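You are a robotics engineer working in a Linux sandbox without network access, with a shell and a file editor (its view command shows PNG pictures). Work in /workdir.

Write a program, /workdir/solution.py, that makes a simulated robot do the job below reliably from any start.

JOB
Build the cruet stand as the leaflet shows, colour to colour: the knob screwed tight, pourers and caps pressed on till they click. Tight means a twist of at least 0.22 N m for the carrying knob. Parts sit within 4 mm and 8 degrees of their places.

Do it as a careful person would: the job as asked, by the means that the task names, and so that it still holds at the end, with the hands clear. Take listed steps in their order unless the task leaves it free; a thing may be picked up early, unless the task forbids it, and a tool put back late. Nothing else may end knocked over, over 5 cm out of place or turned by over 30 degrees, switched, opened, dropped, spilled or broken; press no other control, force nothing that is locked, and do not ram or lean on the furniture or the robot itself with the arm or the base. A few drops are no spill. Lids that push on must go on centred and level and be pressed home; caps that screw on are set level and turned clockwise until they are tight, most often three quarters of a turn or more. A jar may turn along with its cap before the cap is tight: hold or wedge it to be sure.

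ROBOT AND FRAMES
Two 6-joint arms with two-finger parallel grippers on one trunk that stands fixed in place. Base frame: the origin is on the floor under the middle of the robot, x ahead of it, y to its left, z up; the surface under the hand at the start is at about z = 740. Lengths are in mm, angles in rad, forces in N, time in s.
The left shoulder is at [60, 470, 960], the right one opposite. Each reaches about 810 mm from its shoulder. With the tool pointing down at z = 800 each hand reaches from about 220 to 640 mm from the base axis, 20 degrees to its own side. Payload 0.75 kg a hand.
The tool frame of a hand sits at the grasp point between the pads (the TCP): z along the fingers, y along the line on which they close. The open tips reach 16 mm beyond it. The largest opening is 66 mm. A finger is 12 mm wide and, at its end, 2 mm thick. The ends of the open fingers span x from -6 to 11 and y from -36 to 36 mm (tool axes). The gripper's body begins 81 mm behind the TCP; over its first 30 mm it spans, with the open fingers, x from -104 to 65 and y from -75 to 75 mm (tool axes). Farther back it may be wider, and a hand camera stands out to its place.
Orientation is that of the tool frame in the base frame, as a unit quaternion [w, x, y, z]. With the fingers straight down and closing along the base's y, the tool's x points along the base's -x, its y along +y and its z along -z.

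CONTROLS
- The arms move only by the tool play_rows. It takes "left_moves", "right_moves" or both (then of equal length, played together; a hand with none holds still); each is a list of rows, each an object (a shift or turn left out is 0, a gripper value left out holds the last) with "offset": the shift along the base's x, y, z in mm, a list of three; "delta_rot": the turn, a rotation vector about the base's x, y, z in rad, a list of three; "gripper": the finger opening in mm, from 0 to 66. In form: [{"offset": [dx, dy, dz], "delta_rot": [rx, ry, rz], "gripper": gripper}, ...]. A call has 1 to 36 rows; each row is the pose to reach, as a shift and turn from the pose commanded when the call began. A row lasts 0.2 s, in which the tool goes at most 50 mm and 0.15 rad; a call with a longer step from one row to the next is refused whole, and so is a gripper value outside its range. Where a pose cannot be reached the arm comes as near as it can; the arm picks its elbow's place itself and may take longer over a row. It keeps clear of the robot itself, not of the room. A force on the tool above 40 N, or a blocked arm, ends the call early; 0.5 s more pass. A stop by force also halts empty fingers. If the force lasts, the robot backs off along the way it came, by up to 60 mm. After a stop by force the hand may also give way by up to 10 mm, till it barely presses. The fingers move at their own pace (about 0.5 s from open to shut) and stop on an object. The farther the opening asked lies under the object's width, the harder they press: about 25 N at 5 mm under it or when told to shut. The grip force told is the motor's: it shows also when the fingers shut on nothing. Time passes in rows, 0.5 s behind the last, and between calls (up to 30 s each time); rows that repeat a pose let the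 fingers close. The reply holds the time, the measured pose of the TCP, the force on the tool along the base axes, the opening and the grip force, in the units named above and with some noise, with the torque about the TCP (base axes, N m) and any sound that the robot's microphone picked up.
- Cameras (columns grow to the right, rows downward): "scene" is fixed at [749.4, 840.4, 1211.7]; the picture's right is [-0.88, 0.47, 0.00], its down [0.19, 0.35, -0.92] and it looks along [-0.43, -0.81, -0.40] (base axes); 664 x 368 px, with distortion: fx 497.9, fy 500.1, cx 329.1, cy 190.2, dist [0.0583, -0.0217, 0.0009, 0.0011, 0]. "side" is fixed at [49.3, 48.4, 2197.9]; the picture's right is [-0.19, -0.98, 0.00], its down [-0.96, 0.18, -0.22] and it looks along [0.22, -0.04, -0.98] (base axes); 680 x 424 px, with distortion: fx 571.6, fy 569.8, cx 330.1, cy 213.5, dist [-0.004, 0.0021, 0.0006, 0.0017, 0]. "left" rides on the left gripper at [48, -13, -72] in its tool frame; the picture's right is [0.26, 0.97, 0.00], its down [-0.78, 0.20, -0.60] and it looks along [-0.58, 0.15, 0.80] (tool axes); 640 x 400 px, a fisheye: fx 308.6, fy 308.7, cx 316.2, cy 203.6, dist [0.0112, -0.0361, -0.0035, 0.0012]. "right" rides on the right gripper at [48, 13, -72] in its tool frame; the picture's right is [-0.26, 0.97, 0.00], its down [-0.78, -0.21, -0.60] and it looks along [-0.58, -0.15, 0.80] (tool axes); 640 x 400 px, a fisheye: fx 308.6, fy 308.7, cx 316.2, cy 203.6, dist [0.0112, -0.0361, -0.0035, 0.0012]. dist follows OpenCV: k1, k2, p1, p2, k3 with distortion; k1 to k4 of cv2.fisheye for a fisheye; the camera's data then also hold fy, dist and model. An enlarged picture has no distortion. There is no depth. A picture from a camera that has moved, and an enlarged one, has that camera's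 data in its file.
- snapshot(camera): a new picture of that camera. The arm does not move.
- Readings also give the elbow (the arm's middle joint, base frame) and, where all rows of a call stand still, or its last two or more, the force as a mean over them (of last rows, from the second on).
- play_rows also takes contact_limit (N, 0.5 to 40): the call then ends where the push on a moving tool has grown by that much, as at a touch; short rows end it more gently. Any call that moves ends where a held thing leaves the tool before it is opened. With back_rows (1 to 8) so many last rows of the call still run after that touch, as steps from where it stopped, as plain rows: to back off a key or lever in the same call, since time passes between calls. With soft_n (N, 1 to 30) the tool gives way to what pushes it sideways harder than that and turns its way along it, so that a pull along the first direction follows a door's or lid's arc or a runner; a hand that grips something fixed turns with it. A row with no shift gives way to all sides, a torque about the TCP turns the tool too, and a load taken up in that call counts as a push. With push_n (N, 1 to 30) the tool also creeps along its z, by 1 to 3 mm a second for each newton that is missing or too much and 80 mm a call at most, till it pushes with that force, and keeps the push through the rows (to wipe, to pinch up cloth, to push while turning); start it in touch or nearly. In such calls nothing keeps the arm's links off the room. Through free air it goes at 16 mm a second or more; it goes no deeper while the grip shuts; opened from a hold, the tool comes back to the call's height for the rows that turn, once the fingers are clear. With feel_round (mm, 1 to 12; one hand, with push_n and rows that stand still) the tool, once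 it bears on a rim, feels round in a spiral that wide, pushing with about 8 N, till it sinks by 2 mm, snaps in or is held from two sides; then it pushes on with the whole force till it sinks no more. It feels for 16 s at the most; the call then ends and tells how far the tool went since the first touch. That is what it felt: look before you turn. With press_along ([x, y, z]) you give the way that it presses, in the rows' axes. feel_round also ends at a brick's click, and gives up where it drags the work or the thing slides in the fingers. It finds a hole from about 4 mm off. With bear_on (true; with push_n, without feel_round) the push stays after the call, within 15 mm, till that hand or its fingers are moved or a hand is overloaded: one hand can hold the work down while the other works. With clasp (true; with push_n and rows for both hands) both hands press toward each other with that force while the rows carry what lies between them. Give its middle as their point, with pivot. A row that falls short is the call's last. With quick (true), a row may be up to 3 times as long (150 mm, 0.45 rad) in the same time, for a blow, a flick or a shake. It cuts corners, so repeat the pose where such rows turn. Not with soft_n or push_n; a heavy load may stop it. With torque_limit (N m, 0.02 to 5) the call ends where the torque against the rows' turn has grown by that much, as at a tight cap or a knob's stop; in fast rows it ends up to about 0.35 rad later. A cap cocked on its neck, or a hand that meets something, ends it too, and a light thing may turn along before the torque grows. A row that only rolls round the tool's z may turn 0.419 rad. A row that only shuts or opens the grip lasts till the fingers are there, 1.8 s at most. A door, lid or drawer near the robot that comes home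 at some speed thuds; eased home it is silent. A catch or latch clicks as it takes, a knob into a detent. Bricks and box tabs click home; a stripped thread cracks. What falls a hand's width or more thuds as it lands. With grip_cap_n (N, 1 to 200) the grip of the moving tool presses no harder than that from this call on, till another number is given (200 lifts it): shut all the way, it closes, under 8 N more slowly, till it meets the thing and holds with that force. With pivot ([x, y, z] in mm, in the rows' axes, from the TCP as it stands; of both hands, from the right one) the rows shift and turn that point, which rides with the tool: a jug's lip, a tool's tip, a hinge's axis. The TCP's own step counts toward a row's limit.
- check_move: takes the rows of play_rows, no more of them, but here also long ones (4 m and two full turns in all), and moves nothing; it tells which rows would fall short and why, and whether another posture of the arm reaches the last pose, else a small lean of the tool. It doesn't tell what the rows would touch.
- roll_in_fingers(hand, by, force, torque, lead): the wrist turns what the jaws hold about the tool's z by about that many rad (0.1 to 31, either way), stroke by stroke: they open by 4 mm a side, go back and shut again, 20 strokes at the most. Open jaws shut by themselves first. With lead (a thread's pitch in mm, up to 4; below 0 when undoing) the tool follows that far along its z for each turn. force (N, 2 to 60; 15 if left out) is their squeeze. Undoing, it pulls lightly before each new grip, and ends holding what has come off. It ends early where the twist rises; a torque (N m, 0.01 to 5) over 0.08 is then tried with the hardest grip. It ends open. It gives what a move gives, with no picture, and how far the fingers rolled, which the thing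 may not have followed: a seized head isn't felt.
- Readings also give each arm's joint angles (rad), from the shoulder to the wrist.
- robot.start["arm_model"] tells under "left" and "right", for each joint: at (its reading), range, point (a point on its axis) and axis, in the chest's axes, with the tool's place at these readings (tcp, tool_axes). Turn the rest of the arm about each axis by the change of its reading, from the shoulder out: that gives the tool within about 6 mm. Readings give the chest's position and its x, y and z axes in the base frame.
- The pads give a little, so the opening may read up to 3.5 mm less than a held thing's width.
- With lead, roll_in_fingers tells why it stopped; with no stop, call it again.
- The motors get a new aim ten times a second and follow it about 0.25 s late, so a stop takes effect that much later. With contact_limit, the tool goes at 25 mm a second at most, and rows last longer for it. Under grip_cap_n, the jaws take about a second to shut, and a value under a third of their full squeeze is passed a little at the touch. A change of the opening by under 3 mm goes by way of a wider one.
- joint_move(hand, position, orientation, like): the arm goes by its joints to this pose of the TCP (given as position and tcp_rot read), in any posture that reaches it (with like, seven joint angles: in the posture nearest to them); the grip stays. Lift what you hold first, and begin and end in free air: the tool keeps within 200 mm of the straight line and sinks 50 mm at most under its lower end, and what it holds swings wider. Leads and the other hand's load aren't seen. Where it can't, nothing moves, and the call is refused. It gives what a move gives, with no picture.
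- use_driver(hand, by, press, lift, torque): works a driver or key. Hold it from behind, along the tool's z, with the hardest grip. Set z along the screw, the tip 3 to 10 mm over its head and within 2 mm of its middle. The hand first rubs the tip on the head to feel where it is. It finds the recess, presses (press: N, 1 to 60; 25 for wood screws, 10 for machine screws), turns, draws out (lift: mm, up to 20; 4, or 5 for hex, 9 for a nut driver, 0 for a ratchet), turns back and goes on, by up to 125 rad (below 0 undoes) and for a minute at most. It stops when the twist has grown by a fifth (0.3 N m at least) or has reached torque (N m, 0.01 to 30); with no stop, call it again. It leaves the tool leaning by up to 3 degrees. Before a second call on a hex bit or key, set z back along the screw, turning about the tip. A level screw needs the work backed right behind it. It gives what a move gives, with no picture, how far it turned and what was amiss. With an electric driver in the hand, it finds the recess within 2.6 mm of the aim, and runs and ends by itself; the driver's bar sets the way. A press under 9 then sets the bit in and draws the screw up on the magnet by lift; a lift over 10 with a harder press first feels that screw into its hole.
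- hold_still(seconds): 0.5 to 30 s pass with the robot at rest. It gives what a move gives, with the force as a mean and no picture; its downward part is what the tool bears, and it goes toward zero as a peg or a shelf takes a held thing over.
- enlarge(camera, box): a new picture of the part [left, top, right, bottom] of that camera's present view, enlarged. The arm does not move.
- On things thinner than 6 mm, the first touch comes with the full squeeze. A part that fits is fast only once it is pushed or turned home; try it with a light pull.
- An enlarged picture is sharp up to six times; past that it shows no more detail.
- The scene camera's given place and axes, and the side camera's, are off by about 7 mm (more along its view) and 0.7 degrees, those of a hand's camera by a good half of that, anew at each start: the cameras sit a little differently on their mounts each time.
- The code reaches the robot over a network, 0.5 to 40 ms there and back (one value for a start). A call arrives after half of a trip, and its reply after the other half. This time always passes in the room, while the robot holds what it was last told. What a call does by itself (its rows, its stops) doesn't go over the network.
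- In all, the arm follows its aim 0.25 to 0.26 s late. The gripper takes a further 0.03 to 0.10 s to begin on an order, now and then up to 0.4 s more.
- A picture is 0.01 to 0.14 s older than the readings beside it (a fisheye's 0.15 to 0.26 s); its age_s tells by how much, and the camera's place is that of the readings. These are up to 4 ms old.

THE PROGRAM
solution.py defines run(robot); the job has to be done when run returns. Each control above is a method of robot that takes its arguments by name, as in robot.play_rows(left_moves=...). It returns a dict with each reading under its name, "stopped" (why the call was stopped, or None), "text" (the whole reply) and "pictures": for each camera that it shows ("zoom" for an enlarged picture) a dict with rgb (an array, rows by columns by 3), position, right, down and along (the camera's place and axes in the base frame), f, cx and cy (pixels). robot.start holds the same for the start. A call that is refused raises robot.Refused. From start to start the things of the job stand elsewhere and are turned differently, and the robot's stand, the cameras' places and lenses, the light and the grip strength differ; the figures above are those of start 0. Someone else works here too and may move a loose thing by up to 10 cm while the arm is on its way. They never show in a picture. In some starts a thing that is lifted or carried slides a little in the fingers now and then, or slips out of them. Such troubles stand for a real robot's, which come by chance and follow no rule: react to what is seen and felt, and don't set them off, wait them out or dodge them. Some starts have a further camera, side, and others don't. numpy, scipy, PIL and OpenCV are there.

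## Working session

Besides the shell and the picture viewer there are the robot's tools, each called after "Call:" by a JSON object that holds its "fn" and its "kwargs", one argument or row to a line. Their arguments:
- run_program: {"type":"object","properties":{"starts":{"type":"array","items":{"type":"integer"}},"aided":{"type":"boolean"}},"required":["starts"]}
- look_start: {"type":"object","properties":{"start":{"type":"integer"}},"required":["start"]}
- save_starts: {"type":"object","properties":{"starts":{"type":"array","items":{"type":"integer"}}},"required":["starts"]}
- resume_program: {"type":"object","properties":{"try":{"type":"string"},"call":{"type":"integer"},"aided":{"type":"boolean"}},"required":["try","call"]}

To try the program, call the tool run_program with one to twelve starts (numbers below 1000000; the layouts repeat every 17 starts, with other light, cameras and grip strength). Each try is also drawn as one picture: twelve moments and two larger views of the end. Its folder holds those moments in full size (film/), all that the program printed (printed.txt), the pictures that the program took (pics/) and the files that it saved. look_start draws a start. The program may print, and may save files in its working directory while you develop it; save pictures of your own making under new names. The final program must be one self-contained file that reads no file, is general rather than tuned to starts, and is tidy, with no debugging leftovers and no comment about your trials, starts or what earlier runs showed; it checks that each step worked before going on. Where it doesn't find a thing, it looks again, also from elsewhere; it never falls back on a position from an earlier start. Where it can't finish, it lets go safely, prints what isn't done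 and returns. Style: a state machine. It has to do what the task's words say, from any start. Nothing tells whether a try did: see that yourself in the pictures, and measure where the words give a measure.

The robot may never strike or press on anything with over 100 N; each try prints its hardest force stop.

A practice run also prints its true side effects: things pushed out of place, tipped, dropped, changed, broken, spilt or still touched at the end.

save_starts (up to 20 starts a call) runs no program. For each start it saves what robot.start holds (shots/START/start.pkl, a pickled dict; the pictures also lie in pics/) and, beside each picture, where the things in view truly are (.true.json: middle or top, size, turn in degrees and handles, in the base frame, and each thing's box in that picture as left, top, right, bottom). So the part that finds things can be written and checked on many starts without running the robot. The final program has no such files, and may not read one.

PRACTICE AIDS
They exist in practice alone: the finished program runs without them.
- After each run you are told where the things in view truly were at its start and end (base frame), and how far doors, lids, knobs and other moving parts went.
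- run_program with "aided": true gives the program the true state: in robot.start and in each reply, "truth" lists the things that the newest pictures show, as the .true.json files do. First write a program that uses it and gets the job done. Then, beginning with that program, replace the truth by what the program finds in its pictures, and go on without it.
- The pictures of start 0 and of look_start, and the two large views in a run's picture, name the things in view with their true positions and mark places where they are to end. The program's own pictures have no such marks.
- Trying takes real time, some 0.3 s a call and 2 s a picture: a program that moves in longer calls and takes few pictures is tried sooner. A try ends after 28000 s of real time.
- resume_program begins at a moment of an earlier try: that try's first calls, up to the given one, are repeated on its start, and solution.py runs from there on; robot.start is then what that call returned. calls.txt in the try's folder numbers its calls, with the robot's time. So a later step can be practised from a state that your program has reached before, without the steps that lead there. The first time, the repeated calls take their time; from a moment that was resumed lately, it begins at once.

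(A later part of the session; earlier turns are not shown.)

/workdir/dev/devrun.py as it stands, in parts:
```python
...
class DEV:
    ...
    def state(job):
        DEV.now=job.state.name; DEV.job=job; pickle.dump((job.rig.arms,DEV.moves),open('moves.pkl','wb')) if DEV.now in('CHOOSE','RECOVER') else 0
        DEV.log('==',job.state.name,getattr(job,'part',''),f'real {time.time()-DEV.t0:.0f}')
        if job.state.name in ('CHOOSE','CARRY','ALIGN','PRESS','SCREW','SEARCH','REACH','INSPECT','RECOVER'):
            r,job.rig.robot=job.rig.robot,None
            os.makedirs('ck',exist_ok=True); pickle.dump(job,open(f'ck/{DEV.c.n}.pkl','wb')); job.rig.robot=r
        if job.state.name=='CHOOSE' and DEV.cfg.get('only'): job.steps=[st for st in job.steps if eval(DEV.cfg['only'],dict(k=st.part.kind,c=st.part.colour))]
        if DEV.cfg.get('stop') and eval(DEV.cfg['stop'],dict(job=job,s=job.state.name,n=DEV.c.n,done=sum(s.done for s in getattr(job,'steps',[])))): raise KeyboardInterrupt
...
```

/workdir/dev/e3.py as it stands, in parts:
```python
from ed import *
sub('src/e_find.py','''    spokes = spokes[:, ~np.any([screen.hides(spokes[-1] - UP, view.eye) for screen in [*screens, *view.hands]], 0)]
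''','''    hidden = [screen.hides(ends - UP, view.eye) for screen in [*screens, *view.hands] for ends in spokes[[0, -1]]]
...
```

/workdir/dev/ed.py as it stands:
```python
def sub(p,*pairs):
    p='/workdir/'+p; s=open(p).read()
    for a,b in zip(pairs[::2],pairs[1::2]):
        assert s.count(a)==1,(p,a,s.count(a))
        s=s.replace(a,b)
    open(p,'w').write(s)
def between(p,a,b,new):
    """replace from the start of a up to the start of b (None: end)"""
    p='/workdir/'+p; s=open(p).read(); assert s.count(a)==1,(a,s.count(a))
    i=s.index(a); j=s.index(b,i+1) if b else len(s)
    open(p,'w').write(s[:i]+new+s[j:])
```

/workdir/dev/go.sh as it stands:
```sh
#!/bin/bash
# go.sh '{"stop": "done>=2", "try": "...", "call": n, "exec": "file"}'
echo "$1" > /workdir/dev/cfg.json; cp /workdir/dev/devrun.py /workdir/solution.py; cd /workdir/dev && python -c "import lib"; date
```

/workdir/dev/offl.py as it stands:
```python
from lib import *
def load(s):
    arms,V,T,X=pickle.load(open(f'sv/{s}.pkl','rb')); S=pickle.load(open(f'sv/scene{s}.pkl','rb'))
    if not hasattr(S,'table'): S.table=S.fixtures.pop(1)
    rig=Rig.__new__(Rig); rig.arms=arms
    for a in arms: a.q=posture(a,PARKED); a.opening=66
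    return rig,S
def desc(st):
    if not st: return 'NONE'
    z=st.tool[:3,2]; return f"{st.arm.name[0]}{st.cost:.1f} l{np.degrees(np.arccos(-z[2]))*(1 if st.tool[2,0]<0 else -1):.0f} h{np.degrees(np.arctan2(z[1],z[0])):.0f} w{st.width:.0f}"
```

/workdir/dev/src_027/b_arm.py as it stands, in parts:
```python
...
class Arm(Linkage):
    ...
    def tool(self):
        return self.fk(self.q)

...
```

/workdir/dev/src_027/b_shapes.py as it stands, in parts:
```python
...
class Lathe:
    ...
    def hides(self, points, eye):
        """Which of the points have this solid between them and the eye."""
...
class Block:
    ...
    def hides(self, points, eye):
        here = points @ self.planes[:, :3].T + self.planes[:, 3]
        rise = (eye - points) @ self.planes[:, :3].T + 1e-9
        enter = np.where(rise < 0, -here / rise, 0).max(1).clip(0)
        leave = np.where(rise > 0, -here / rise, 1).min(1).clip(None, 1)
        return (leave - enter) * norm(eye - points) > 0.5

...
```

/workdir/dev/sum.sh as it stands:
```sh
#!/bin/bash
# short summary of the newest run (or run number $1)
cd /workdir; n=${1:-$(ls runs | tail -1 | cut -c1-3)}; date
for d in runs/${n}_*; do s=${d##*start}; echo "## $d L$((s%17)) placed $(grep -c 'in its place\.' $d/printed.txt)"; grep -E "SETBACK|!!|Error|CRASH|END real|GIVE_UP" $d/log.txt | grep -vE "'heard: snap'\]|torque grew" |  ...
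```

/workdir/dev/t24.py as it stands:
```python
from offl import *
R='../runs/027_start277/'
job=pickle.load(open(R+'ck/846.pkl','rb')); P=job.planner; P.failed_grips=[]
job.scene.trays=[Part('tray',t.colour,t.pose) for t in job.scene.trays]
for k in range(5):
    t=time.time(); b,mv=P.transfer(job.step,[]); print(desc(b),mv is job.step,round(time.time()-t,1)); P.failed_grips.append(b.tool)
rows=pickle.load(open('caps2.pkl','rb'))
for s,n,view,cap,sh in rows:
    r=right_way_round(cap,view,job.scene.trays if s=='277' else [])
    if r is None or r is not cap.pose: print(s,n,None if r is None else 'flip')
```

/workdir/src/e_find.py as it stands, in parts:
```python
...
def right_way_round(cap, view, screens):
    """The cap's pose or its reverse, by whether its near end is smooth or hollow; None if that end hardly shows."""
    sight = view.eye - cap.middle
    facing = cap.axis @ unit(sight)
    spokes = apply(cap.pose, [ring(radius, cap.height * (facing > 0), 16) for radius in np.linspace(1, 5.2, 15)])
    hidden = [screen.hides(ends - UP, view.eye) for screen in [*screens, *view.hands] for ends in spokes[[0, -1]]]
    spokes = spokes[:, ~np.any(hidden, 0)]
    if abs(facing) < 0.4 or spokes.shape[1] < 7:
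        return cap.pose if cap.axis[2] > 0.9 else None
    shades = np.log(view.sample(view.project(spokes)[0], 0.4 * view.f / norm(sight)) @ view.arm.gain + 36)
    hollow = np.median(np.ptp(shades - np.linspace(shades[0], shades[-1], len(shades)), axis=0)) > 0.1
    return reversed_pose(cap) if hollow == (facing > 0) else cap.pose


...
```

```bash
cd /workdir/dev; export OMP_NUM_THREADS=1 OPENBLAS_NUM_THREADS=1; python - <<'E'
from ed import *
sub('src/e_find.py','screen.hides(ends - UP, view.eye)','screen.hides(ends - 2 * UP, view.eye)')
E
awk 'length>120 && !/# DEV/{print FILENAME": "FNR}' ../src/*.py; python t24.py | tail -6; cd ..; rm -rf runs/02[4-6]_*/ck runs/02[4-6]_*/look/*.pkl; for s in 273 274 275 276 278 279 280 281; do rm -rf runs/027_start$s/ck runs/027_start$s/look/*.pkl; done; df -h . | tail -1; dev/go.sh '{}'
```

```text
r5.6 l42 h-84 w14 True 10.7
277 859 flip
277 981 flip
277 1052 flip
277 1143 flip
277 1366 flip
/dev/vda        252G   22G   61G  26% /
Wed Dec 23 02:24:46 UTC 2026
```

Call:
{"fn": "run_program", "kwargs": {
  "starts": [284,285,286,287,288,289,290,291,292,293,294,295]
}}

```text
start 284: the program ran to its end; ended at 1260 s after 887 calls; force stops 0; side effects: none; picture: runs/028_start284/film.png
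truly, at the start (base frame, mm): cruet stand middle [499.0, -74.0, 823.0], turned -2.0 degrees; olive oil cruet middle [461.0, 304.0, 810.0], turned -136.0 degrees; sesame oil cruet middle [348.0, -133.0, 802.0], turned -80.0 degrees; wine vinegar cruet middle [594.0, 281.0, 810.0], turned 56.0 degrees; cider vinegar cruet middle [445.0, 141.0, 810.0], turned 168.0 degrees; beech column middle [516.0, 195.0, 799.0], turned -90.0 degrees; neck guard middle [575.0, -412.0, 756.0], turned 15.0 degrees; beech collar middle [444.0, 60.0, 752.0], turned -160.0 degrees; brass washer middle [371.0, 195.0, 757.0], turned -90.0 degrees; carrying knob middle [342.0, 301.0, 782.0], turned -94.0 degrees; green pourer middle [338.0, -307.0, 776.0], turned -41.0 degrees; yellow pourer middle [427.0, -396.0, 776.0], turned -158.0 degrees; red pourer middle [298.0, -423.0, 768.0], turned -142.0 degrees; blue pourer middle [284.0, -482.0, 768.0], turned 39.0 degrees; green dust cap middle [358.0, -207.0, 757.0], turned -173.0 degrees; yellow dust cap middle [334.0, -515.0, 747.0], turned -165.0 degrees
truly, at the end (base frame, mm): cruet stand middle [499.0, -74.0, 823.0], turned -2.0 degrees; olive oil cruet middle [439.0, -72.0, 820.0], turned 107.0 degrees; sesame oil cruet middle [497.0, -134.0, 820.0], turned -94.0 degrees; wine vinegar cruet middle [559.0, -77.0, 820.0], turned 61.0 degrees; cider vinegar cruet middle [501.0, -14.0, 820.0], turned 99.0 degrees; beech column middle [499.0, -74.0, 809.0], turned -78.0 degrees; neck guard middle [499.0, -74.0, 869.0], turned 88.0 degrees; beech collar middle [499.0, -74.0, 883.0], turned -148.0 degrees; brass washer middle [499.0, -74.0, 890.0], turned 28.0 degrees; carrying knob middle [499.0, -74.0, 925.0], turned -26.0 degrees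; green pourer middle [439.0, -72.0, 895.0], turned 73.0 degrees; yellow pourer middle [497.0, -134.0, 895.0], turned -32.0 degrees; red pourer middle [559.0, -77.0, 895.0], turned 165.0 degrees; blue pourer middle [501.0, -14.0, 895.0], turned -176.0 degrees; green dust cap middle [439.0, -72.0, 920.0], turned -159.0 degrees; yellow dust cap middle [497.0, -134.0, 920.0], turned -8.0 degrees
The yellow cruet is in its place.
The red cruet is in its place.
The green cruet is in its place.
The blue cruet is in its place.
The column is in its place.
The guard is in its place.
The collar is in its place.
The washer is in its place.
The knob has taken a twist of 0.50 N m.
The knob is in its place.
The red pourer is in its place.
The blue pourer is in its place.
The yellow pourer is in its place.
The green pourer is in its place.
The red cap is in its place.
The blue cap is in its place.
The yellow cap is in its place.
The green cap is in its place.

start 285: the program ran to its end; ended at 1255 s after 880 calls; force stops 0; side effects: none; picture: runs/028_start285/film.png
truly, at the start (base frame, mm): cruet stand middle [428.0, 30.0, 823.0], turned -91.0 degrees; olive oil cruet middle [753.0, 280.0, 802.0], turned 51.0 degrees; sesame oil cruet middle [580.0, 85.0, 802.0], turned -58.0 degrees; wine vinegar cruet middle [594.0, 459.0, 802.0], turned 171.0 degrees; cider vinegar cruet middle [586.0, -17.0, 802.0], turned -13.0 degrees; beech column middle [516.0, 295.0, 799.0], turned -90.0 degrees; neck guard middle [534.0, -200.0, 756.0], turned -90.0 degrees; beech collar middle [626.0, 386.0, 752.0], turned 57.0 degrees; brass washer middle [371.0, 295.0, 757.0], turned -90.0 degrees; carrying knob middle [442.0, 407.0, 782.0], turned -128.0 degrees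; green pourer middle [502.0, -322.0, 776.0], turned -32.0 degrees; yellow pourer middle [436.0, -401.0, 768.0], turned -179.0 degrees; red pourer middle [445.0, -314.0, 776.0], turned 62.0 degrees; blue pourer middle [354.0, -237.0, 776.0], turned 82.0 degrees; green dust cap middle [293.0, -232.0, 749.0], turned 107.0 degrees; yellow dust cap middle [309.0, -102.0, 749.0], turned 99.0 degrees
truly, at the end (base frame, mm): cruet stand middle [428.0, 30.0, 823.0], turned -91.0 degrees; olive oil cruet middle [429.0, 89.0, 820.0], turned -44.0 degrees; sesame oil cruet middle [368.0, 31.0, 820.0], turned -15.0 degrees; wine vinegar cruet middle [427.0, -31.0, 820.0], turned 99.0 degrees; cider vinegar cruet middle [488.0, 28.0, 820.0], turned 17.0 degrees; beech column middle [428.0, 30.0, 809.0], turned 138.0 degrees; neck guard middle [428.0, 30.0, 869.0], turned -1.0 degrees; beech collar middle [428.0, 30.0, 883.0], turned 33.0 degrees; brass washer middle [428.0, 30.0, 890.0], turned 152.0 degrees; carrying knob middle [428.0, 30.0, 925.0], turned 73.0 degrees; green pourer middle [429.0, 89.0, 895.0], turned -130.0 degrees; yellow pourer middle [368.0, 31.0, 895.0], turned 116.0 degrees; red pourer middle [427.0, -31.0, 895.0], turned -73.0 degrees; blue pourer middle [488.0, 28.0, 895.0], turned -124.0 degrees; green dust cap middle [429.0, 90.0, 920.0], turned -148.0 degrees; yellow dust cap middle [368.0, 31.0, 920.0], turned 115.0 degrees
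The red cruet is in its place.
The blue cruet is in its place.
The yellow cruet is in its place.
The green cruet is in its place.
The column is in its place.
The guard is in its place.
The collar is in its place.
The washer is in its place.
The knob has taken a twist of 0.37 N m.
The knob is in its place.
The green pourer is in its place.
The blue pourer is in its place.
The yellow pourer is in its place.
The red pourer is in its place.
The green cap is in its place.
The blue cap is in its place.
The yellow cap is in its place.
The red cap is in its place.

start 286: the program ran to its end; ended at 1265 s after 879 calls; force stops 0; side effects: none; picture: runs/028_start286/film.png
truly, at the start (base frame, mm): cruet stand middle [439.0, -70.0, 823.0], turned 7.0 degrees; olive oil cruet middle [489.0, 305.0, 810.0], turned 8.0 degrees; sesame oil cruet middle [368.0, 411.0, 764.0], turned 0.0 degrees; wine vinegar cruet middle [477.0, 85.0, 810.0], turned 14.0 degrees; cider vinegar cruet middle [617.0, -115.0, 802.0], turned 4.0 degrees; beech column middle [516.0, 195.0, 799.0], turned -90.0 degrees; neck guard middle [534.0, -300.0, 756.0], turned -90.0 degrees; beech collar middle [443.0, 196.0, 754.0], turned -141.0 degrees; brass washer middle [371.0, 195.0, 757.0], turned -90.0 degrees; carrying knob middle [579.0, 82.0, 782.0], turned -171.0 degrees; green pourer middle [291.0, -195.0, 768.0], turned -83.0 degrees; yellow pourer middle [281.0, -39.0, 768.0], turned -160.0 degrees; red pourer middle [302.0, -298.0, 768.0], turned 72.0 degrees; blue pourer middle [367.0, -363.0, 776.0], turned 55.0 degrees; green dust cap middle [472.0, -439.0, 757.0], turned 123.0 degrees; yellow dust cap middle [309.0, -240.0, 747.0], turned -86.0 degrees
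truly, at the end (base frame, mm): cruet stand middle [439.0, -70.0, 823.0], turned 7.0 degrees; olive oil cruet middle [380.0, -78.0, 820.0], turned -115.0 degrees; sesame oil cruet middle [446.0, -130.0, 820.0], turned 160.0 degrees; wine vinegar cruet middle [499.0, -64.0, 820.0], turned -89.0 degrees; cider vinegar cruet middle [431.0, -11.0, 820.0], turned -54.0 degrees; beech column middle [439.0, -70.0, 809.0], turned 157.0 degrees; neck guard middle [439.0, -71.0, 869.0], turned -83.0 degrees; beech collar middle [439.0, -70.0, 883.0], turned 114.0 degrees; brass washer middle [439.0, -70.0, 890.0], turned 159.0 degrees; carrying knob middle [439.0, -70.0, 925.0], turned 114.0 degrees; green pourer middle [380.0, -78.0, 895.0], turned 32.0 degrees; yellow pourer middle [446.0, -130.0, 895.0], turned 98.0 degrees; red pourer middle [499.0, -64.0, 895.0], turned -13.0 degrees; blue pourer middle [431.0, -11.0, 895.0], turned -78.0 degrees; green dust cap middle [380.0, -78.0, 920.0], turned 166.0 degrees; yellow dust cap middle [446.0, -130.0, 920.0], turned -71.0 degrees
The yellow cruet is in its place.
The red cruet is in its place.
The green cruet is in its place.
The blue cruet is in its place.
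The column is in its place.
The guard is in its place.
The collar is in its place.
The washer is in its place.
The knob has taken a twist of 0.50 N m.
The knob is in its place.
The red pourer is in its place.
The blue pourer is in its place.
The yellow pourer is in its place.
The green pourer is in its place.
The red cap is in its place.
The blue cap is in its place.
The yellow cap is in its place.
The green cap is in its place.

start 287: the program ran to its end; ended at 1514 s after 1041 calls; force stops 0; side effects: none; picture: runs/028_start287/film.png
truly, at the start (base frame, mm): cruet stand middle [502.0, 12.0, 823.0], turned -88.0 degrees; olive oil cruet middle [499.0, 349.0, 810.0], turned 171.0 degrees; sesame oil cruet middle [398.0, 176.0, 810.0], turned 25.0 degrees; wine vinegar cruet middle [707.0, 358.0, 764.0], turned -92.0 degrees; cider vinegar cruet middle [531.0, 179.0, 810.0], turned -90.0 degrees; beech column middle [516.0, 295.0, 799.0], turned -90.0 degrees; neck guard middle [534.0, -200.0, 756.0], turned -90.0 degrees; beech collar middle [406.0, 421.0, 754.0], turned -65.0 degrees; brass washer middle [371.0, 295.0, 757.0], turned -90.0 degrees; carrying knob middle [424.0, 322.0, 782.0], turned -143.0 degrees; green pourer middle [456.0, -408.0, 768.0], turned 2.0 degrees; yellow pourer middle [335.0, 14.0, 768.0], turned -175.0 degrees; red pourer middle [298.0, -284.0, 768.0], turned -88.0 degrees; blue pourer middle [325.0, 61.0, 768.0], turned -33.0 degrees; green dust cap middle [330.0, -233.0, 757.0], turned -45.0 degrees; yellow dust cap middle [341.0, -165.0, 757.0], turned 150.0 degrees
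truly, at the end (base frame, mm): cruet stand middle [502.0, 12.0, 823.0], turned -89.0 degrees; olive oil cruet middle [501.0, 71.0, 820.0], turned -157.0 degrees; sesame oil cruet middle [441.0, 11.0, 820.0], turned 83.0 degrees; wine vinegar cruet middle [502.0, -48.0, 820.0], turned 22.0 degrees; cider vinegar cruet middle [562.0, 13.0, 820.0], turned 168.0 degrees; beech column middle [502.0, 12.0, 809.0], turned -90.0 degrees; neck guard middle [502.0, 11.0, 869.0], turned 0.0 degrees; beech collar middle [502.0, 11.0, 883.0], turned -54.0 degrees; brass washer middle [502.0, 11.0, 890.0], turned 127.0 degrees; carrying knob middle [502.0, 12.0, 925.0], turned -107.0 degrees; green pourer middle [501.0, 71.0, 895.0], turned -137.0 degrees; yellow pourer middle [441.0, 11.0, 895.0], turned 130.0 degrees; red pourer middle [502.0, -48.0, 895.0], turned 128.0 degrees; blue pourer middle [562.0, 13.0, 895.0], turned 8.0 degrees; green dust cap middle [501.0, 71.0, 920.0], turned 87.0 degrees; yellow dust cap middle [441.0, 11.0, 920.0], turned -156.0 degrees
The red cruet is in its place.
The blue cruet is in its place.
The yellow cruet is in its place.
The green cruet is in its place.
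The column is in its place.
The guard is in its place.
The collar is in its place.
The washer is in its place.
The knob has taken a twist of 0.34 N m.
The knob is in its place.
The green pourer is in its place.
The blue pourer is in its place.
The yellow pourer is in its place.
The red pourer is in its place.
The green cap is in its place.
The blue cap is in its place.
The yellow cap is in its place.
Setback: the red cap is not to be seen
The red cap is in its place.

start 288: the program ran to its end; ended at 1339 s after 921 calls; force stops 0; side effects: none; picture: runs/028_start288/film.png
truly, at the start (base frame, mm): cruet stand middle [474.0, 1.0, 823.0], turned -91.0 degrees; olive oil cruet middle [314.0, 356.0, 810.0], turned 141.0 degrees; sesame oil cruet middle [246.0, 210.0, 802.0], turned -66.0 degrees; wine vinegar cruet middle [540.0, 167.0, 810.0], turned 34.0 degrees; cider vinegar cruet middle [699.0, 334.0, 802.0], turned -115.0 degrees; beech column middle [466.0, 245.0, 799.0], turned -90.0 degrees; neck guard middle [484.0, -250.0, 756.0], turned -90.0 degrees; beech collar middle [391.0, 256.0, 754.0], turned -118.0 degrees; brass washer middle [321.0, 245.0, 757.0], turned -90.0 degrees; carrying knob middle [287.0, 104.0, 774.0], turned 18.0 degrees; green pourer middle [433.0, -443.0, 768.0], turned 70.0 degrees; yellow pourer middle [462.0, -390.0, 776.0], turned -49.0 degrees; red pourer middle [248.0, -372.0, 768.0], turned 89.0 degrees; blue pourer middle [326.0, -174.0, 776.0], turned 18.0 degrees; green dust cap middle [376.0, -536.0, 749.0], turned 140.0 degrees; yellow dust cap middle [334.0, -260.0, 757.0], turned -15.0 degrees
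truly, at the end (base frame, mm): cruet stand middle [474.0, 1.0, 823.0], turned -91.0 degrees; olive oil cruet middle [475.0, 61.0, 820.0], turned -162.0 degrees; sesame oil cruet middle [414.0, 1.0, 820.0], turned 57.0 degrees; wine vinegar cruet middle [473.0, -59.0, 820.0], turned -6.0 degrees; cider vinegar cruet middle [535.0, 1.0, 820.0], turned -157.0 degrees; beech column middle [474.0, 1.0, 809.0], turned -78.0 degrees; neck guard middle [474.0, 1.0, 869.0], turned -1.0 degrees; beech collar middle [474.0, 1.0, 883.0], turned 123.0 degrees; brass washer middle [474.0, 2.0, 890.0], turned 97.0 degrees; carrying knob middle [474.0, 1.0, 925.0], turned 82.0 degrees; green pourer middle [475.0, 61.0, 895.0], turned -58.0 degrees; yellow pourer middle [414.0, 1.0, 895.0], turned 95.0 degrees; red pourer middle [473.0, -59.0, 895.0], turned -35.0 degrees; blue pourer middle [535.0, 1.0, 895.0], turned -53.0 degrees; green dust cap middle [475.0, 61.0, 920.0], turned -18.0 degrees; yellow dust cap middle [414.0, 1.0, 920.0], turned -161.0 degrees
The red cruet is in its place.
The blue cruet is in its place.
The yellow cruet is in its place.
The green cruet is in its place.
The column is in its place.
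The guard is in its place.
The collar is in its place.
The washer is in its place.
The knob has taken a twist of 0.50 N m.
The knob is in its place.
The green pourer is in its place.
The blue pourer is in its place.
The yellow pourer is in its place.
The red pourer is in its place.
The green cap is in its place.
The blue cap is in its place.
The yellow cap is in its place.
The red cap is in its place.

start 289: the program ran to its end; ended at 1435 s after 1000 calls; force stops 0; side effects: none; picture: runs/028_start289/film.png
truly, at the start (base frame, mm): cruet stand middle [436.0, 30.0, 823.0], turned -90.0 degrees; olive oil cruet middle [567.0, 406.0, 810.0], turned -167.0 degrees; sesame oil cruet middle [290.0, 372.0, 810.0], turned 30.0 degrees; wine vinegar cruet middle [486.0, 454.0, 802.0], turned -69.0 degrees; cider vinegar cruet middle [555.0, 245.0, 810.0], turned -159.0 degrees; beech column middle [466.0, 295.0, 799.0], turned -90.0 degrees; neck guard middle [491.0, -218.0, 756.0], turned -93.0 degrees; beech collar middle [275.0, 226.0, 754.0], turned -108.0 degrees; brass washer middle [321.0, 295.0, 757.0], turned -90.0 degrees; carrying knob middle [250.0, 97.0, 774.0], turned -106.0 degrees; green pourer middle [309.0, 53.0, 768.0], turned 175.0 degrees; yellow pourer middle [319.0, -250.0, 761.0], turned 116.0 degrees; red pourer middle [303.0, -369.0, 776.0], turned 47.0 degrees; blue pourer middle [302.0, -63.0, 768.0], turned -39.0 degrees; green dust cap middle [415.0, -359.0, 757.0], turned 57.0 degrees; yellow dust cap middle [246.0, -235.0, 749.0], turned 146.0 degrees
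truly, at the end (base frame, mm): cruet stand middle [436.0, 30.0, 823.0], turned -90.0 degrees; olive oil cruet middle [436.0, 91.0, 820.0], turned 150.0 degrees; sesame oil cruet middle [375.0, 30.0, 820.0], turned -148.0 degrees; wine vinegar cruet middle [435.0, -31.0, 820.0], turned 19.0 degrees; cider vinegar cruet middle [497.0, 29.0, 820.0], turned -159.0 degrees; beech column middle [436.0, 30.0, 809.0], turned -81.0 degrees; neck guard middle [437.0, 30.0, 869.0], turned 0.0 degrees; beech collar middle [436.0, 30.0, 883.0], turned 16.0 degrees; brass washer middle [436.0, 30.0, 890.0], turned 26.0 degrees; carrying knob middle [436.0, 30.0, 925.0], turned -32.0 degrees; green pourer middle [436.0, 91.0, 895.0], turned 116.0 degrees; yellow pourer middle [375.0, 30.0, 895.0], turned -92.0 degrees; red pourer middle [435.0, -31.0, 895.0], turned -71.0 degrees; blue pourer middle [497.0, 29.0, 895.0], turned -78.0 degrees; green dust cap middle [436.0, 91.0, 920.0], turned -176.0 degrees; yellow dust cap middle [375.0, 30.0, 920.0], turned 1.0 degrees
The red cruet is in its place.
The blue cruet is in its place.
The yellow cruet is in its place.
The green cruet is in its place.
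The column is in its place.
Setback: the guard is not to be seen
The guard is in its place.
The collar is in its place.
The washer is in its place.
The knob has taken a twist of 0.49 N m.
The knob is in its place.
The green pourer is in its place.
The blue pourer is in its place.
The yellow pourer is in its place.
The red pourer is in its place.
The green cap is in its place.
The blue cap is in its place.
The yellow cap is in its place.
The red cap is in its place.

start 290: the program ran to its end; ended at 1538 s after 1002 calls; force stops 0; side effects: none; picture: runs/028_start290/film.png
truly, at the start (base frame, mm): cruet stand middle [513.0, 20.0, 823.0], turned -8.0 degrees; olive oil cruet middle [496.0, 464.0, 802.0], turned 67.0 degrees; sesame oil cruet middle [295.0, 231.0, 802.0], turned 53.0 degrees; wine vinegar cruet middle [609.0, 407.0, 810.0], turned -128.0 degrees; cider vinegar cruet middle [489.0, 229.0, 810.0], turned 24.0 degrees; beech column middle [516.0, 295.0, 799.0], turned -90.0 degrees; neck guard middle [534.0, -200.0, 756.0], turned -90.0 degrees; beech collar middle [333.0, 90.0, 746.0], turned 33.0 degrees; brass washer middle [371.0, 295.0, 757.0], turned -90.0 degrees; carrying knob middle [381.0, 415.0, 782.0], turned 50.0 degrees; green pourer middle [486.0, -380.0, 768.0], turned -69.0 degrees; yellow pourer middle [302.0, -78.0, 768.0], turned -150.0 degrees; red pourer middle [301.0, -382.0, 768.0], turned -130.0 degrees; blue pourer middle [290.0, -273.0, 768.0], turned 45.0 degrees; green dust cap middle [403.0, -122.0, 757.0], turned -39.0 degrees; yellow dust cap middle [369.0, -389.0, 749.0], turned 107.0 degrees
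truly, at the end (base frame, mm): cruet stand middle [514.0, 19.0, 823.0], turned -9.0 degrees; olive oil cruet middle [454.0, 29.0, 820.0], turned -57.0 degrees; sesame oil cruet middle [503.0, -40.0, 820.0], turned -39.0 degrees; wine vinegar cruet middle [573.0, 9.0, 820.0], turned 109.0 degrees; cider vinegar cruet middle [523.0, 78.0, 820.0], turned -6.0 degrees; beech column middle [514.0, 19.0, 809.0], turned -148.0 degrees; neck guard middle [513.0, 19.0, 869.0], turned -10.0 degrees; beech collar middle [513.0, 19.0, 883.0], turned 130.0 degrees; brass washer middle [514.0, 19.0, 890.0], turned 40.0 degrees; carrying knob middle [514.0, 19.0, 925.0], turned -144.0 degrees; green pourer middle [454.0, 29.0, 895.0], turned -111.0 degrees; yellow pourer middle [503.0, -40.0, 895.0], turned -86.0 degrees; red pourer middle [573.0, 9.0, 895.0], turned 140.0 degrees; blue pourer middle [523.0, 78.0, 895.0], turned 176.0 degrees; green dust cap middle [454.0, 29.0, 920.0], turned 92.0 degrees; yellow dust cap middle [503.0, -40.0, 920.0], turned 15.0 degrees
The red cruet is in its place.
The yellow cruet is in its place.
The blue cruet is in its place.
The green cruet is in its place.
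The column is in its place.
The guard is in its place.
The collar is in its place.
The washer is in its place.
The knob has taken a twist of 0.34 N m.
The knob is in its place.
The blue pourer is in its place.
The red pourer is in its place.
The green pourer is in its place.
The yellow pourer is in its place.
The blue cap is in its place.
The red cap is in its place.
The green cap is in its place.
The yellow cap is in its place.

start 291: the program ran to its end; ended at 1457 s after 1014 calls; force stops 0; side effects: none; picture: runs/028_start291/film.png
truly, at the start (base frame, mm): cruet stand middle [447.0, -52.0, 823.0], turned 88.0 degrees; olive oil cruet middle [367.0, 405.0, 764.0], turned 5.0 degrees; sesame oil cruet middle [490.0, 101.0, 810.0], turned 89.0 degrees; wine vinegar cruet middle [699.0, 313.0, 764.0], turned -90.0 degrees; cider vinegar cruet middle [547.0, 251.0, 810.0], turned 82.0 degrees; beech column middle [516.0, 195.0, 799.0], turned -90.0 degrees; neck guard middle [505.0, -326.0, 756.0], turned -2.0 degrees; beech collar middle [600.0, 158.0, 754.0], turned 97.0 degrees; brass washer middle [371.0, 195.0, 757.0], turned -90.0 degrees; carrying knob middle [596.0, -12.0, 774.0], turned 148.0 degrees; green pourer middle [365.0, -377.0, 776.0], turned 175.0 degrees; yellow pourer middle [295.0, -140.0, 768.0], turned -138.0 degrees; red pourer middle [283.0, -303.0, 768.0], turned 32.0 degrees; blue pourer middle [405.0, -500.0, 768.0], turned 164.0 degrees; green dust cap middle [317.0, -495.0, 749.0], turned 85.0 degrees; yellow dust cap middle [555.0, -490.0, 749.0], turned -3.0 degrees
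truly, at the end (base frame, mm): cruet stand middle [447.0, -52.0, 823.0], turned 87.0 degrees; olive oil cruet middle [443.0, -113.0, 820.0], turned -160.0 degrees; sesame oil cruet middle [507.0, -56.0, 820.0], turned -18.0 degrees; wine vinegar cruet middle [449.0, 7.0, 820.0], turned 167.0 degrees; cider vinegar cruet middle [387.0, -50.0, 820.0], turned 106.0 degrees; beech column middle [447.0, -53.0, 809.0], turned -93.0 degrees; neck guard middle [447.0, -53.0, 869.0], turned -3.0 degrees; beech collar middle [447.0, -53.0, 883.0], turned 117.0 degrees; brass washer middle [447.0, -53.0, 890.0], turned -17.0 degrees; carrying knob middle [447.0, -52.0, 925.0], turned 106.0 degrees; green pourer middle [443.0, -113.0, 895.0], turned 127.0 degrees; yellow pourer middle [507.0, -56.0, 895.0], turned 149.0 degrees; red pourer middle [449.0, 7.0, 895.0], turned 129.0 degrees; blue pourer middle [387.0, -50.0, 895.0], turned 96.0 degrees; green dust cap middle [443.0, -113.0, 920.0], turned 129.0 degrees; yellow dust cap middle [507.0, -56.0, 920.0], turned 5.0 degrees
The green cruet is in its place.
The yellow cruet is in its place.
The blue cruet is in its place.
Setback: stopped in row 9 (left hand): the held thing left the tool; the commanded pose is now the measured one
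The red cruet is in its place.
The column is in its place.
The guard is in its place.
The collar is in its place.
The washer is in its place.
The knob has taken a twist of 0.44 N m.
The knob is in its place.
The red pourer is in its place.
The yellow pourer is in its place.
The blue pourer is in its place.
The green pourer is in its place.
The red cap is in its place.
The yellow cap is in its place.
The blue cap is in its place.
The green cap is in its place.

start 292: the program ran to its end; ended at 1317 s after 918 calls; force stops 0; side effects: none; picture: runs/028_start292/film.png
truly, at the start (base frame, mm): cruet stand middle [459.0, -5.0, 823.0], turned -87.0 degrees; olive oil cruet middle [243.0, 352.0, 802.0], turned -87.0 degrees; sesame oil cruet middle [383.0, 229.0, 810.0], turned -114.0 degrees; wine vinegar cruet middle [539.0, 414.0, 802.0], turned -16.0 degrees; cider vinegar cruet middle [339.0, 345.0, 810.0], turned -159.0 degrees; beech column middle [466.0, 245.0, 799.0], turned -90.0 degrees; neck guard middle [484.0, -250.0, 756.0], turned -90.0 degrees; beech collar middle [507.0, 352.0, 754.0], turned 89.0 degrees; brass washer middle [321.0, 245.0, 757.0], turned -90.0 degrees; carrying knob middle [529.0, 275.0, 782.0], turned -98.0 degrees; green pourer middle [436.0, -406.0, 776.0], turned -26.0 degrees; yellow pourer middle [300.0, -183.0, 776.0], turned -62.0 degrees; red pourer middle [304.0, -484.0, 768.0], turned -6.0 degrees; blue pourer middle [303.0, -455.0, 761.0], turned 8.0 degrees; green dust cap middle [278.0, -333.0, 757.0], turned 57.0 degrees; yellow dust cap middle [451.0, -352.0, 757.0], turned -134.0 degrees
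truly, at the end (base frame, mm): cruet stand middle [460.0, -7.0, 823.0], turned -89.0 degrees; olive oil cruet middle [459.0, 54.0, 820.0], turned -9.0 degrees; sesame oil cruet middle [399.0, -8.0, 820.0], turned -38.0 degrees; wine vinegar cruet middle [461.0, -66.0, 820.0], turned 61.0 degrees; cider vinegar cruet middle [519.0, -6.0, 820.0], turned -98.0 degrees; beech column middle [460.0, -7.0, 809.0], turned -73.0 degrees; neck guard middle [460.0, -6.0, 869.0], turned 1.0 degrees; beech collar middle [460.0, -7.0, 883.0], turned 164.0 degrees; brass washer middle [460.0, -7.0, 890.0], turned 112.0 degrees; carrying knob middle [460.0, -7.0, 925.0], turned -80.0 degrees; green pourer middle [459.0, 54.0, 895.0], turned -121.0 degrees; yellow pourer middle [399.0, -8.0, 895.0], turned -161.0 degrees; red pourer middle [461.0, -66.0, 895.0], turned -110.0 degrees; blue pourer middle [519.0, -6.0, 895.0], turned -163.0 degrees; green dust cap middle [459.0, 54.0, 920.0], turned -136.0 degrees; yellow dust cap middle [399.0, -8.0, 920.0], turned 108.0 degrees
The red cruet is in its place.
The blue cruet is in its place.
The yellow cruet is in its place.
The green cruet is in its place.
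The column is in its place.
The guard is in its place.
The collar is in its place.
The washer is in its place.
The knob has taken a twist of 0.36 N m.
The knob is in its place.
The green pourer is in its place.
The blue pourer is in its place.
The yellow pourer is in its place.
The red pourer is in its place.
The green cap is in its place.
The blue cap is in its place.
The yellow cap is in its place.
The red cap is in its place.

start 293: the program ran to its end; ended at 1328 s after 901 calls; force stops 0; side effects: none; picture: runs/028_start293/film.png
truly, at the start (base frame, mm): cruet stand middle [478.0, -23.0, 823.0], turned -92.0 degrees; olive oil cruet middle [440.0, 461.0, 764.0], turned 0.0 degrees; sesame oil cruet middle [437.0, 131.0, 810.0], turned -33.0 degrees; wine vinegar cruet middle [534.0, 197.0, 810.0], turned 66.0 degrees; cider vinegar cruet middle [516.0, 471.0, 764.0], turned -177.0 degrees; beech column middle [466.0, 245.0, 799.0], turned -90.0 degrees; neck guard middle [484.0, -250.0, 756.0], turned -90.0 degrees; beech collar middle [354.0, 384.0, 751.0], turned -38.0 degrees; brass washer middle [321.0, 245.0, 757.0], turned -90.0 degrees; carrying knob middle [248.0, 324.0, 774.0], turned -167.0 degrees; green pourer middle [278.0, -355.0, 776.0], turned -51.0 degrees; yellow pourer middle [276.0, 43.0, 768.0], turned 151.0 degrees; red pourer middle [453.0, -360.0, 776.0], turned 110.0 degrees; blue pourer middle [350.0, -304.0, 777.0], turned 135.0 degrees; green dust cap middle [258.0, -210.0, 747.0], turned -90.0 degrees; yellow dust cap middle [477.0, -445.0, 749.0], turned 34.0 degrees
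truly, at the end (base frame, mm): cruet stand middle [477.0, -24.0, 823.0], turned -93.0 degrees; olive oil cruet middle [479.0, 36.0, 820.0], turned -162.0 degrees; sesame oil cruet middle [416.0, -22.0, 820.0], turned -45.0 degrees; wine vinegar cruet middle [473.0, -84.0, 820.0], turned 162.0 degrees; cider vinegar cruet middle [537.0, -27.0, 820.0], turned 83.0 degrees; beech column middle [476.0, -24.0, 809.0], turned 127.0 degrees; neck guard middle [476.0, -24.0, 869.0], turned -3.0 degrees; beech collar middle [476.0, -24.0, 883.0], turned -138.0 degrees; brass washer middle [476.0, -24.0, 890.0], turned 70.0 degrees; carrying knob middle [477.0, -24.0, 925.0], turned -60.0 degrees; green pourer middle [479.0, 36.0, 895.0], turned -156.0 degrees; yellow pourer middle [416.0, -22.0, 895.0], turned -114.0 degrees; red pourer middle [473.0, -84.0, 895.0], turned -121.0 degrees; blue pourer middle [537.0, -27.0, 895.0], turned 73.0 degrees; green dust cap middle [479.0, 36.0, 920.0], turned 130.0 degrees; yellow dust cap middle [416.0, -22.0, 920.0], turned -70.0 degrees
The red cruet is in its place.
The blue cruet is in its place.
The yellow cruet is in its place.
The green cruet is in its place.
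The column is in its place.
The guard is in its place.
The collar is in its place.
The washer is in its place.
The knob has taken a twist of 0.38 N m.
The knob is in its place.
The green pourer is in its place.
The blue pourer is in its place.
The yellow pourer is in its place.
The red pourer is in its place.
The green cap is in its place.
The blue cap is in its place.
The yellow cap is in its place.
The red cap is in its place.

start 294: the program ran to its end; ended at 1359 s after 936 calls; force stops 0; side effects: none; picture: runs/028_start294/film.png
truly, at the start (base frame, mm): cruet stand middle [497.0, 0.0, 823.0], turned -93.0 degrees; olive oil cruet middle [386.0, 318.0, 810.0], turned 57.0 degrees; sesame oil cruet middle [592.0, 366.0, 810.0], turned 126.0 degrees; wine vinegar cruet middle [422.0, 413.0, 802.0], turned -112.0 degrees; cider vinegar cruet middle [603.0, 238.0, 810.0], turned -126.0 degrees; beech column middle [516.0, 245.0, 799.0], turned -90.0 degrees; neck guard middle [526.0, -212.0, 756.0], turned 174.0 degrees; beech collar middle [361.0, 201.0, 754.0], turned 91.0 degrees; brass washer middle [371.0, 245.0, 757.0], turned -90.0 degrees; carrying knob middle [510.0, 412.0, 774.0], turned 171.0 degrees; green pourer middle [435.0, -439.0, 768.0], turned 105.0 degrees; yellow pourer middle [296.0, -111.0, 768.0], turned 150.0 degrees; red pourer middle [514.0, -411.0, 776.0], turned 168.0 degrees; blue pourer middle [384.0, -454.0, 768.0], turned -20.0 degrees; green dust cap middle [356.0, -358.0, 757.0], turned 143.0 degrees; yellow dust cap middle [529.0, -506.0, 749.0], turned 96.0 degrees
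truly, at the end (base frame, mm): cruet stand middle [496.0, 0.0, 823.0], turned -94.0 degrees; olive oil cruet middle [499.0, 59.0, 820.0], turned 143.0 degrees; sesame oil cruet middle [436.0, 4.0, 820.0], turned 90.0 degrees; wine vinegar cruet middle [493.0, -61.0, 820.0], turned -13.0 degrees; cider vinegar cruet middle [556.0, -5.0, 820.0], turned 92.0 degrees; beech column middle [496.0, 0.0, 809.0], turned -77.0 degrees; neck guard middle [496.0, 0.0, 869.0], turned -94.0 degrees; beech collar middle [496.0, 0.0, 883.0], turned -56.0 degrees; brass washer middle [496.0, -1.0, 890.0], turned 92.0 degrees; carrying knob middle [496.0, 0.0, 925.0], turned 176.0 degrees; green pourer middle [499.0, 59.0, 895.0], turned -25.0 degrees; yellow pourer middle [436.0, 4.0, 895.0], turned 179.0 degrees; red pourer middle [493.0, -61.0, 895.0], turned -56.0 degrees; blue pourer middle [556.0, -5.0, 895.0], turned -89.0 degrees; green dust cap middle [499.0, 59.0, 920.0], turned -107.0 degrees; yellow dust cap middle [436.0, 4.0, 920.0], turned 76.0 degrees
The blue cruet is in its place.
The red cruet is in its place.
The green cruet is in its place.
The yellow cruet is in its place.
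The column is in its place.
The guard is in its place.
The collar is in its place.
The washer is in its place.
The knob has taken a twist of 0.49 N m.
The knob is in its place.
The green pourer is in its place.
The blue pourer is in its place.
The yellow pourer is in its place.
The red pourer is in its place.
The green cap is in its place.
The blue cap is in its place.
The yellow cap is in its place.
The red cap is in its place.

start 295: the program ran to its end; ended at 330 s after 244 calls; force stops 5, the hardest at 45 N; side effects: none; picture: runs/028_start295/film.png
truly, at the start (base frame, mm): cruet stand middle [486.0, 30.0, 823.0], turned -90.0 degrees; olive oil cruet middle [330.0, 458.0, 802.0], turned -27.0 degrees; sesame oil cruet middle [576.0, 363.0, 810.0], turned -116.0 degrees; wine vinegar cruet middle [424.0, 363.0, 810.0], turned -9.0 degrees; cider vinegar cruet middle [513.0, 198.0, 810.0], turned -89.0 degrees; beech column middle [516.0, 295.0, 799.0], turned -90.0 degrees; neck guard middle [534.0, -200.0, 756.0], turned -90.0 degrees; beech collar middle [434.0, 290.0, 754.0], turned 26.0 degrees; brass washer middle [371.0, 295.0, 757.0], turned -90.0 degrees; carrying knob middle [304.0, 169.0, 774.0], turned -32.0 degrees; green pourer middle [297.0, -218.0, 768.0], turned -150.0 degrees; yellow pourer middle [366.0, -58.0, 757.0], turned 16.0 degrees; red pourer middle [394.0, -361.0, 776.0], turned -59.0 degrees; blue pourer middle [355.0, -2.0, 768.0], turned -88.0 degrees; green dust cap middle [310.0, 67.0, 749.0], turned -109.0 degrees; yellow dust cap middle [504.0, -336.0, 757.0], turned 56.0 degrees
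truly, at the end (base frame, mm): cruet stand middle [486.0, 30.0, 823.0], turned -90.0 degrees; olive oil cruet middle [330.0, 458.0, 802.0], turned -27.0 degrees; sesame oil cruet middle [576.0, 363.0, 810.0], turned -116.0 degrees; wine vinegar cruet middle [487.0, -30.0, 820.0], turned 101.0 degrees; cider vinegar cruet middle [417.0, 391.0, 810.0], turned 113.0 degrees; beech column middle [516.0, 295.0, 799.0], turned -90.0 degrees; neck guard middle [534.0, -200.0, 756.0], turned -90.0 degrees; beech collar middle [434.0, 290.0, 754.0], turned 26.0 degrees; brass washer middle [371.0, 295.0, 757.0], turned -90.0 degrees; carrying knob middle [304.0, 169.0, 774.0], turned -32.0 degrees; green pourer middle [297.0, -218.0, 768.0], turned -150.0 degrees; yellow pourer middle [366.0, -58.0, 757.0], turned 16.0 degrees; red pourer middle [394.0, -361.0, 776.0], turned -59.0 degrees; blue pourer middle [355.0, -2.0, 768.0], turned -88.0 degrees; green dust cap middle [310.0, 67.0, 749.0], turned -109.0 degrees; yellow dust cap middle [504.0, -336.0, 757.0], turned 56.0 degrees
The red cruet is in its place.
Setback: stopped in row 4 (left hand): the held thing left the tool; the commanded pose is now the measured one
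Setback: the blue cruet has slipped
Setback: the blue cruet has slipped
Setback: stopped in row 2 (left hand): the force on the tool passed its limit at 45 N (the readings are from after the stop); the commanded pose is now the measured one
Setback: the blue cruet has slipped
Setback: the blue cruet has slipped
Setback: stopped in row 5 (left hand): the force on the tool passed its limit at 40 N (the readings are from after the stop); the commanded pose is now the measured one
Setback: the blue cruet has slipped
Setback: the blue cruet has slipped
Setback: stopped in row 5 (left hand): the force on the tool passed its limit at 40 N (the readings are from after the stop); the commanded pose is now the measured one
Setback: the blue cruet has slipped
Setback: the blue cruet has slipped
Setback: stopped in row 5 (left hand): the force on the tool passed its limit at 40 N (the readings are from after the stop); the commanded pose is now the measured one
Not done: green cruet, yellow cruet, blue cruet, column, guard, collar, washer, knob, green pourer, yellow pourer, red pourer, blue pourer, green cap, yellow cap, red cap, blue cap (stopped in row 5 (left hand): the force on the tool passed its limit at 40 N (the readings are from after the stop); the commanded pose is now the measured one).
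```

```bash
cd /workdir; dev/sum.sh 028 130 8; grep -h "twist of" runs/028_*/printed.txt | cut -c30-36 | tr '\n' ' '
```

```text
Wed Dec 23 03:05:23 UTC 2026
## runs/028_start284 L12 placed 17
 887 1259.6 END real 1984.43 cpu 159.12 {'joint_move': array([34. , 26.9]), 'hold_still': array([152. , 130.1]), 'enlarge': array(
## runs/028_start285 L13 placed 17
 880 1254.6 END real 2028.57 cpu 188.72 {'joint_move': array([34. , 26.5]), 'hold_still': array([152. , 135.8]), 'enlarge': array(
## runs/028_start286 L14 placed 17
 879 1265.2 END real 2049.63 cpu 172.12 {'joint_move': array([34. , 27.8]), 'hold_still': array([152., 139.]), 'enlarge': array([2
## runs/028_start287 L15 placed 17
 908 1337.7 SETBACK the red cap is not to be seen
1041 1514.2 END real 2203.2 cpu 181.34 {'joint_move': array([34., 32.]), 'hold_still': array([184. , 147.1]), 'enlarge': array([25
## runs/028_start288 L16 placed 17
 921 1339.1 END real 2059.79 cpu 159.59 {'joint_move': array([34. , 27.3]), 'hold_still': array([154. , 131.6]), 'enlarge': array(
## runs/028_start289 L0 placed 17
 329  446.6 SETBACK the guard is not to be seen
1000 1435.0 END real 2181.07 cpu 190.5 {'joint_move': array([34. , 27.2]), 'hold_still': array([184., 149.]), 'enlarge': array([25
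## runs/028_start290 L1 placed 17
1002 1538.2 END real 2331.5 cpu 171.14 {'joint_move': array([32. , 25.3]), 'hold_still': array([158., 140.]), 'enlarge': array([23
## runs/028_start291 L2 placed 17
 229  297.0 !! play_rows ['stopped in row 9 (left hand): the held thing left the tool; the commanded pose is now the measured one'
 231  298.5 SETBACK stopped in row 9 (left hand): the held thing left the tool; the commanded pose is now the measured one
1014 1457.2 END real 2120.63 cpu 212.59 {'joint_move': array([36. , 32.4]), 'hold_still': array([184. , 149.6]), 'enlarge': array(
## runs/028_start292 L3 placed 17
 918 1316.9 END real 2054.2 cpu 183.57 {'joint_move': array([34. , 28.7]), 'hold_still': array([154. , 127.6]), 'enlarge': array([
## runs/028_start293 L4 placed 17
 901 1327.5 END real 2107.71 cpu 183.44 {'joint_move': array([34. , 28.6]), 'hold_still': array([152. , 128.9]), 'enlarge': array(
## runs/028_start294 L5 placed 17
 936 1359.3 END real 2031.7 cpu 165.41 {'joint_move': array([34. , 31.6]), 'hold_still': array([155. , 139.7]), 'enlarge': array([
## runs/028_start295 L6 placed 1
 146  188.8 !! play_rows ['stopped in row 4 (left hand): the held thing left the tool; the commanded pose is now the measured one'
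 148  190.3 SETBACK stopped in row 4 (left hand): the held thing left the tool; the commanded pose is now the measured one
 156  201.8 SETBACK the blue cruet has slipped
 164  209.2 SETBACK the blue cruet has slipped
 169  219.2 !! play_rows ['stopped in row 2 (left hand): the force on the tool passed its limit at 45 N (the readings are from aft
 171  220.7 SETBACK stopped in row 2 (left hand): the force on the tool passed its limit at 45 N (the readings are from after the 
 179  235.3 SETBACK the blue cruet has slipped
 187  243.1 SETBACK the blue cruet has slipped
 0.50 N  0.37 N  0.50 N  0.34 N  0.50 N  0.49 N  0.34 N  0.44 N  0.36 N  0.38 N  0.49 N 
```

```bash
cd /workdir; awk '$1>=128 && $1<=190' runs/028_start295/log.txt | cut -c1-200; ls runs/028_start295/look | grep jpg | tail -22 | tr '\n' ' '; sed -n '144,150p' runs/028_start295/calls.txt | cut -c1-200
```

```text
 129  155.5 check | red cruet m0.54/0.51/0.57 d[ 0.2  0.5 -1.3] t0.1 | stand m0.69/0.78/0.63 d[-0.3  0.1 -0. ] t0.1 | link [0.7 0.2 0. ]
 129  155.5 checked [-0.3 -0.4  1.3] 0.07
 129  155.5 == CHOOSE red cruet real 453
 129  155.5 == LOOK blue cruet real 460
 133  170.0 look | blue cruet m0.67 d[0.1 0.3 0. ] t0.1 | link [0. 0. 0.]
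 133  170.0 == REACH blue cruet real 475
 133  170.0 pick l0.8 l48 h35 w48 True
 136  174.8 reach | blue cruet m0.63/0.68/0.56 d[0.  0.1 0. ] t0.0 | link [ 0.1 -0.1 -0.1]
 136  174.8 == GRASP blue cruet real 483
 137  176.3 grasp miss [ 0.1  0.4 -8.8]
 138  177.2 grasp miss [-0.1  0.3 -4.6]
 139  178.1 grasp miss [-0.1  0.1 -0.9]
 140  179.1 grasp miss [ 0.1 -0.4 -0.6]
 141  180.2 closed 47.5 20.0 48
 142  182.3 == CARRY blue cruet real 493
 142  182.3 place l0.9 l48 h-90 w48
 142  182.3 watch r-0.7 l26 h80 w0
 145  187.1 stand | stand m0.73 d[-0.6 -0.2 -0.2] t0.0 
 146  188.8 !! play_rows ['stopped in row 4 (left hand): the held thing left the tool; the commanded pose is now the measured one']
 148  190.3 SETBACK stopped in row 4 (left hand): the held thing left the tool; the commanded pose is now the measured one
 148  190.3 == RECOVER blue cruet real 510
 149  191.8 == CARRY blue cruet real 512
 149  191.8 place l0.9 l48 h-90 w48
 149  191.8 watch r-0.7 l43 h100 w0
 152  195.1 stand | stand m0.70 d[-0.5 -0.   0.1] t0.1 
 153  200.8 == ALIGN blue cruet real 524
 156  201.8 SETBACK the blue cruet has slipped
 156  201.8 == RECOVER blue cruet real 528
 157  203.6 == CARRY blue cruet real 530
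 157  203.6 place l0.9 l48 h-90 w48
 157  203.6 watch r-0.6 l54 h80 w0
 160  206.7 stand | stand m0.66 d[0.4 0.1 0.1] t0.1 
 161  208.2 == ALIGN blue cruet real 538
 164  209.2 SETBACK the blue cruet has slipped
 164  209.2 == RECOVER blue cruet real 544
 165  211.0 == SET_DOWN blue cruet real 548
 168  218.3 lower -3 aimed 36.99 [ -3.9   6.9 -40.3] [-0.5, 0.5, 37.9]
 169  219.2 !! play_rows ['stopped in row 2 (left hand): the force on the tool passed its limit at 45 N (the readings are from after the stop); the commanded pose is now the measured one']
 171  220.7 SETBACK stopped in row 2 (left hand): the force on the tool passed its limit at 45 N (the readings are from after the stop); the commanded pose is now the measured one
 171  220.7 == RECOVER blue cruet real 574
 172  222.2 == CARRY blue cruet real 577
 172  222.2 place l0.9 l48 h-90 w48
 172  222.2 watch r-0.6 l54 h20 w0
 175  229.6 stand | stand m0.75 d[ 0.6 -0.5  0.1] t0.0 
 176  234.2 == ALIGN blue cruet real 606
 179  235.3 SETBACK the blue cruet has slipped
 179  235.3 == RECOVER blue cruet real 613
 180  236.9 == CARRY blue cruet real 616
 180  236.9 place l0.9 l48 h-90 w48
 180  236.9 watch r-0.6 l26 h20 w0
 183  240.6 stand | stand m0.76 d[-0.1 -0.1 -0.2] t0.1 
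 184  242.0 == ALIGN blue cruet real 628
 187  243.1 SETBACK the blue cruet has slipped
 187  243.1 == RECOVER blue cruet real 633
 188  244.9 == SET_DOWN blue cruet real 637
 190  251.7 !! play_rows ['stopped in row 5 (left hand): the force on the tool passed its limit at 40 N (the readings are from after the stop); the commanded pose is now the measured one']
0091_look.jpg 0094_reach.jpg 0103_stand.jpg 0107_measure.jpg 0113_measure.jpg 0121_measure.jpg 0129_check.jpg 0133_look.jpg 0136_reach.jpg 0145_stand.jpg 0152_stand.jpg 0160_stand.jpg 0175_stand.jpg 0183_stand.jpg 0196_stand.jpg 0204_stand.jpg 0217_stand.jpg 0225_stand.jpg 144 187.1 s hold_still
145 187.2 s enlarge
146 188.8 s play_rows
147 189.6 s joint_move
148 190.3 s joint_move
149 191.8 s play_rows
150 194.0 s play_rows
```

```bash
cd /workdir/dev; export OMP_NUM_THREADS=1 OPENBLAS_NUM_THREADS=1; python - <<'E'
from offl import *
for n in (142,148,149,156,171,179):
    job=pickle.load(open(f'../runs/028_start295/ck/{n}.pkl','rb')); a=job.arm; print(n,job.state.name,a.opening,a.grip_force,a.tool[:3,3],a.force)
E
ls ../runs/028_start295/pics | sed -n '40,60p' | tr '\n' ' '; ls ../runs/028_start295/film
```

```text
142 CARRY 43.6 18.8 [518.69 190.92 850.84] [3.5, -3.7, -3.7]
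148 RECOVER 23.9 20.0 [523.48 187.17 878.42] [-2.0, 2.4, -1.4]
149 CARRY 23.9 20.1 [524.65 187.93 902.36] [0.4, -0.2, -8.1]
156 RECOVER 24.3 19.9 [552.87  21.07 897.01] [5.8, -4.5, 12.5]
171 RECOVER 23.4 20.3 [418.93 375.76 859.47] [1.2, 0.0, -0.4]
179 RECOVER 23.6 19.8 [548.9   23.65 880.01] [2.2, -1.5, 6.7]
058_zoom.png 062_zoom.json 062_zoom.png 065_zoom.json 065_zoom.png 069_zoom.json 069_zoom.png 072_zoom.json 072_zoom.png 076_zoom.json 076_zoom.png 079_zoom.json 079_zoom.png 083_zoom.json 083_zoom.png 086_zoom.json 086_zoom.png 089_zoom.json 089_zoom.png 093_zoom.json 093_zoom.png 00_0s.png
01_17s.png
02_33s.png
03_51s.png
04_69s.png
05_115s.png
06_136s.png
07_165s.png
08_201s.png
09_241s.png
10_284s.png
11_330s.png
```

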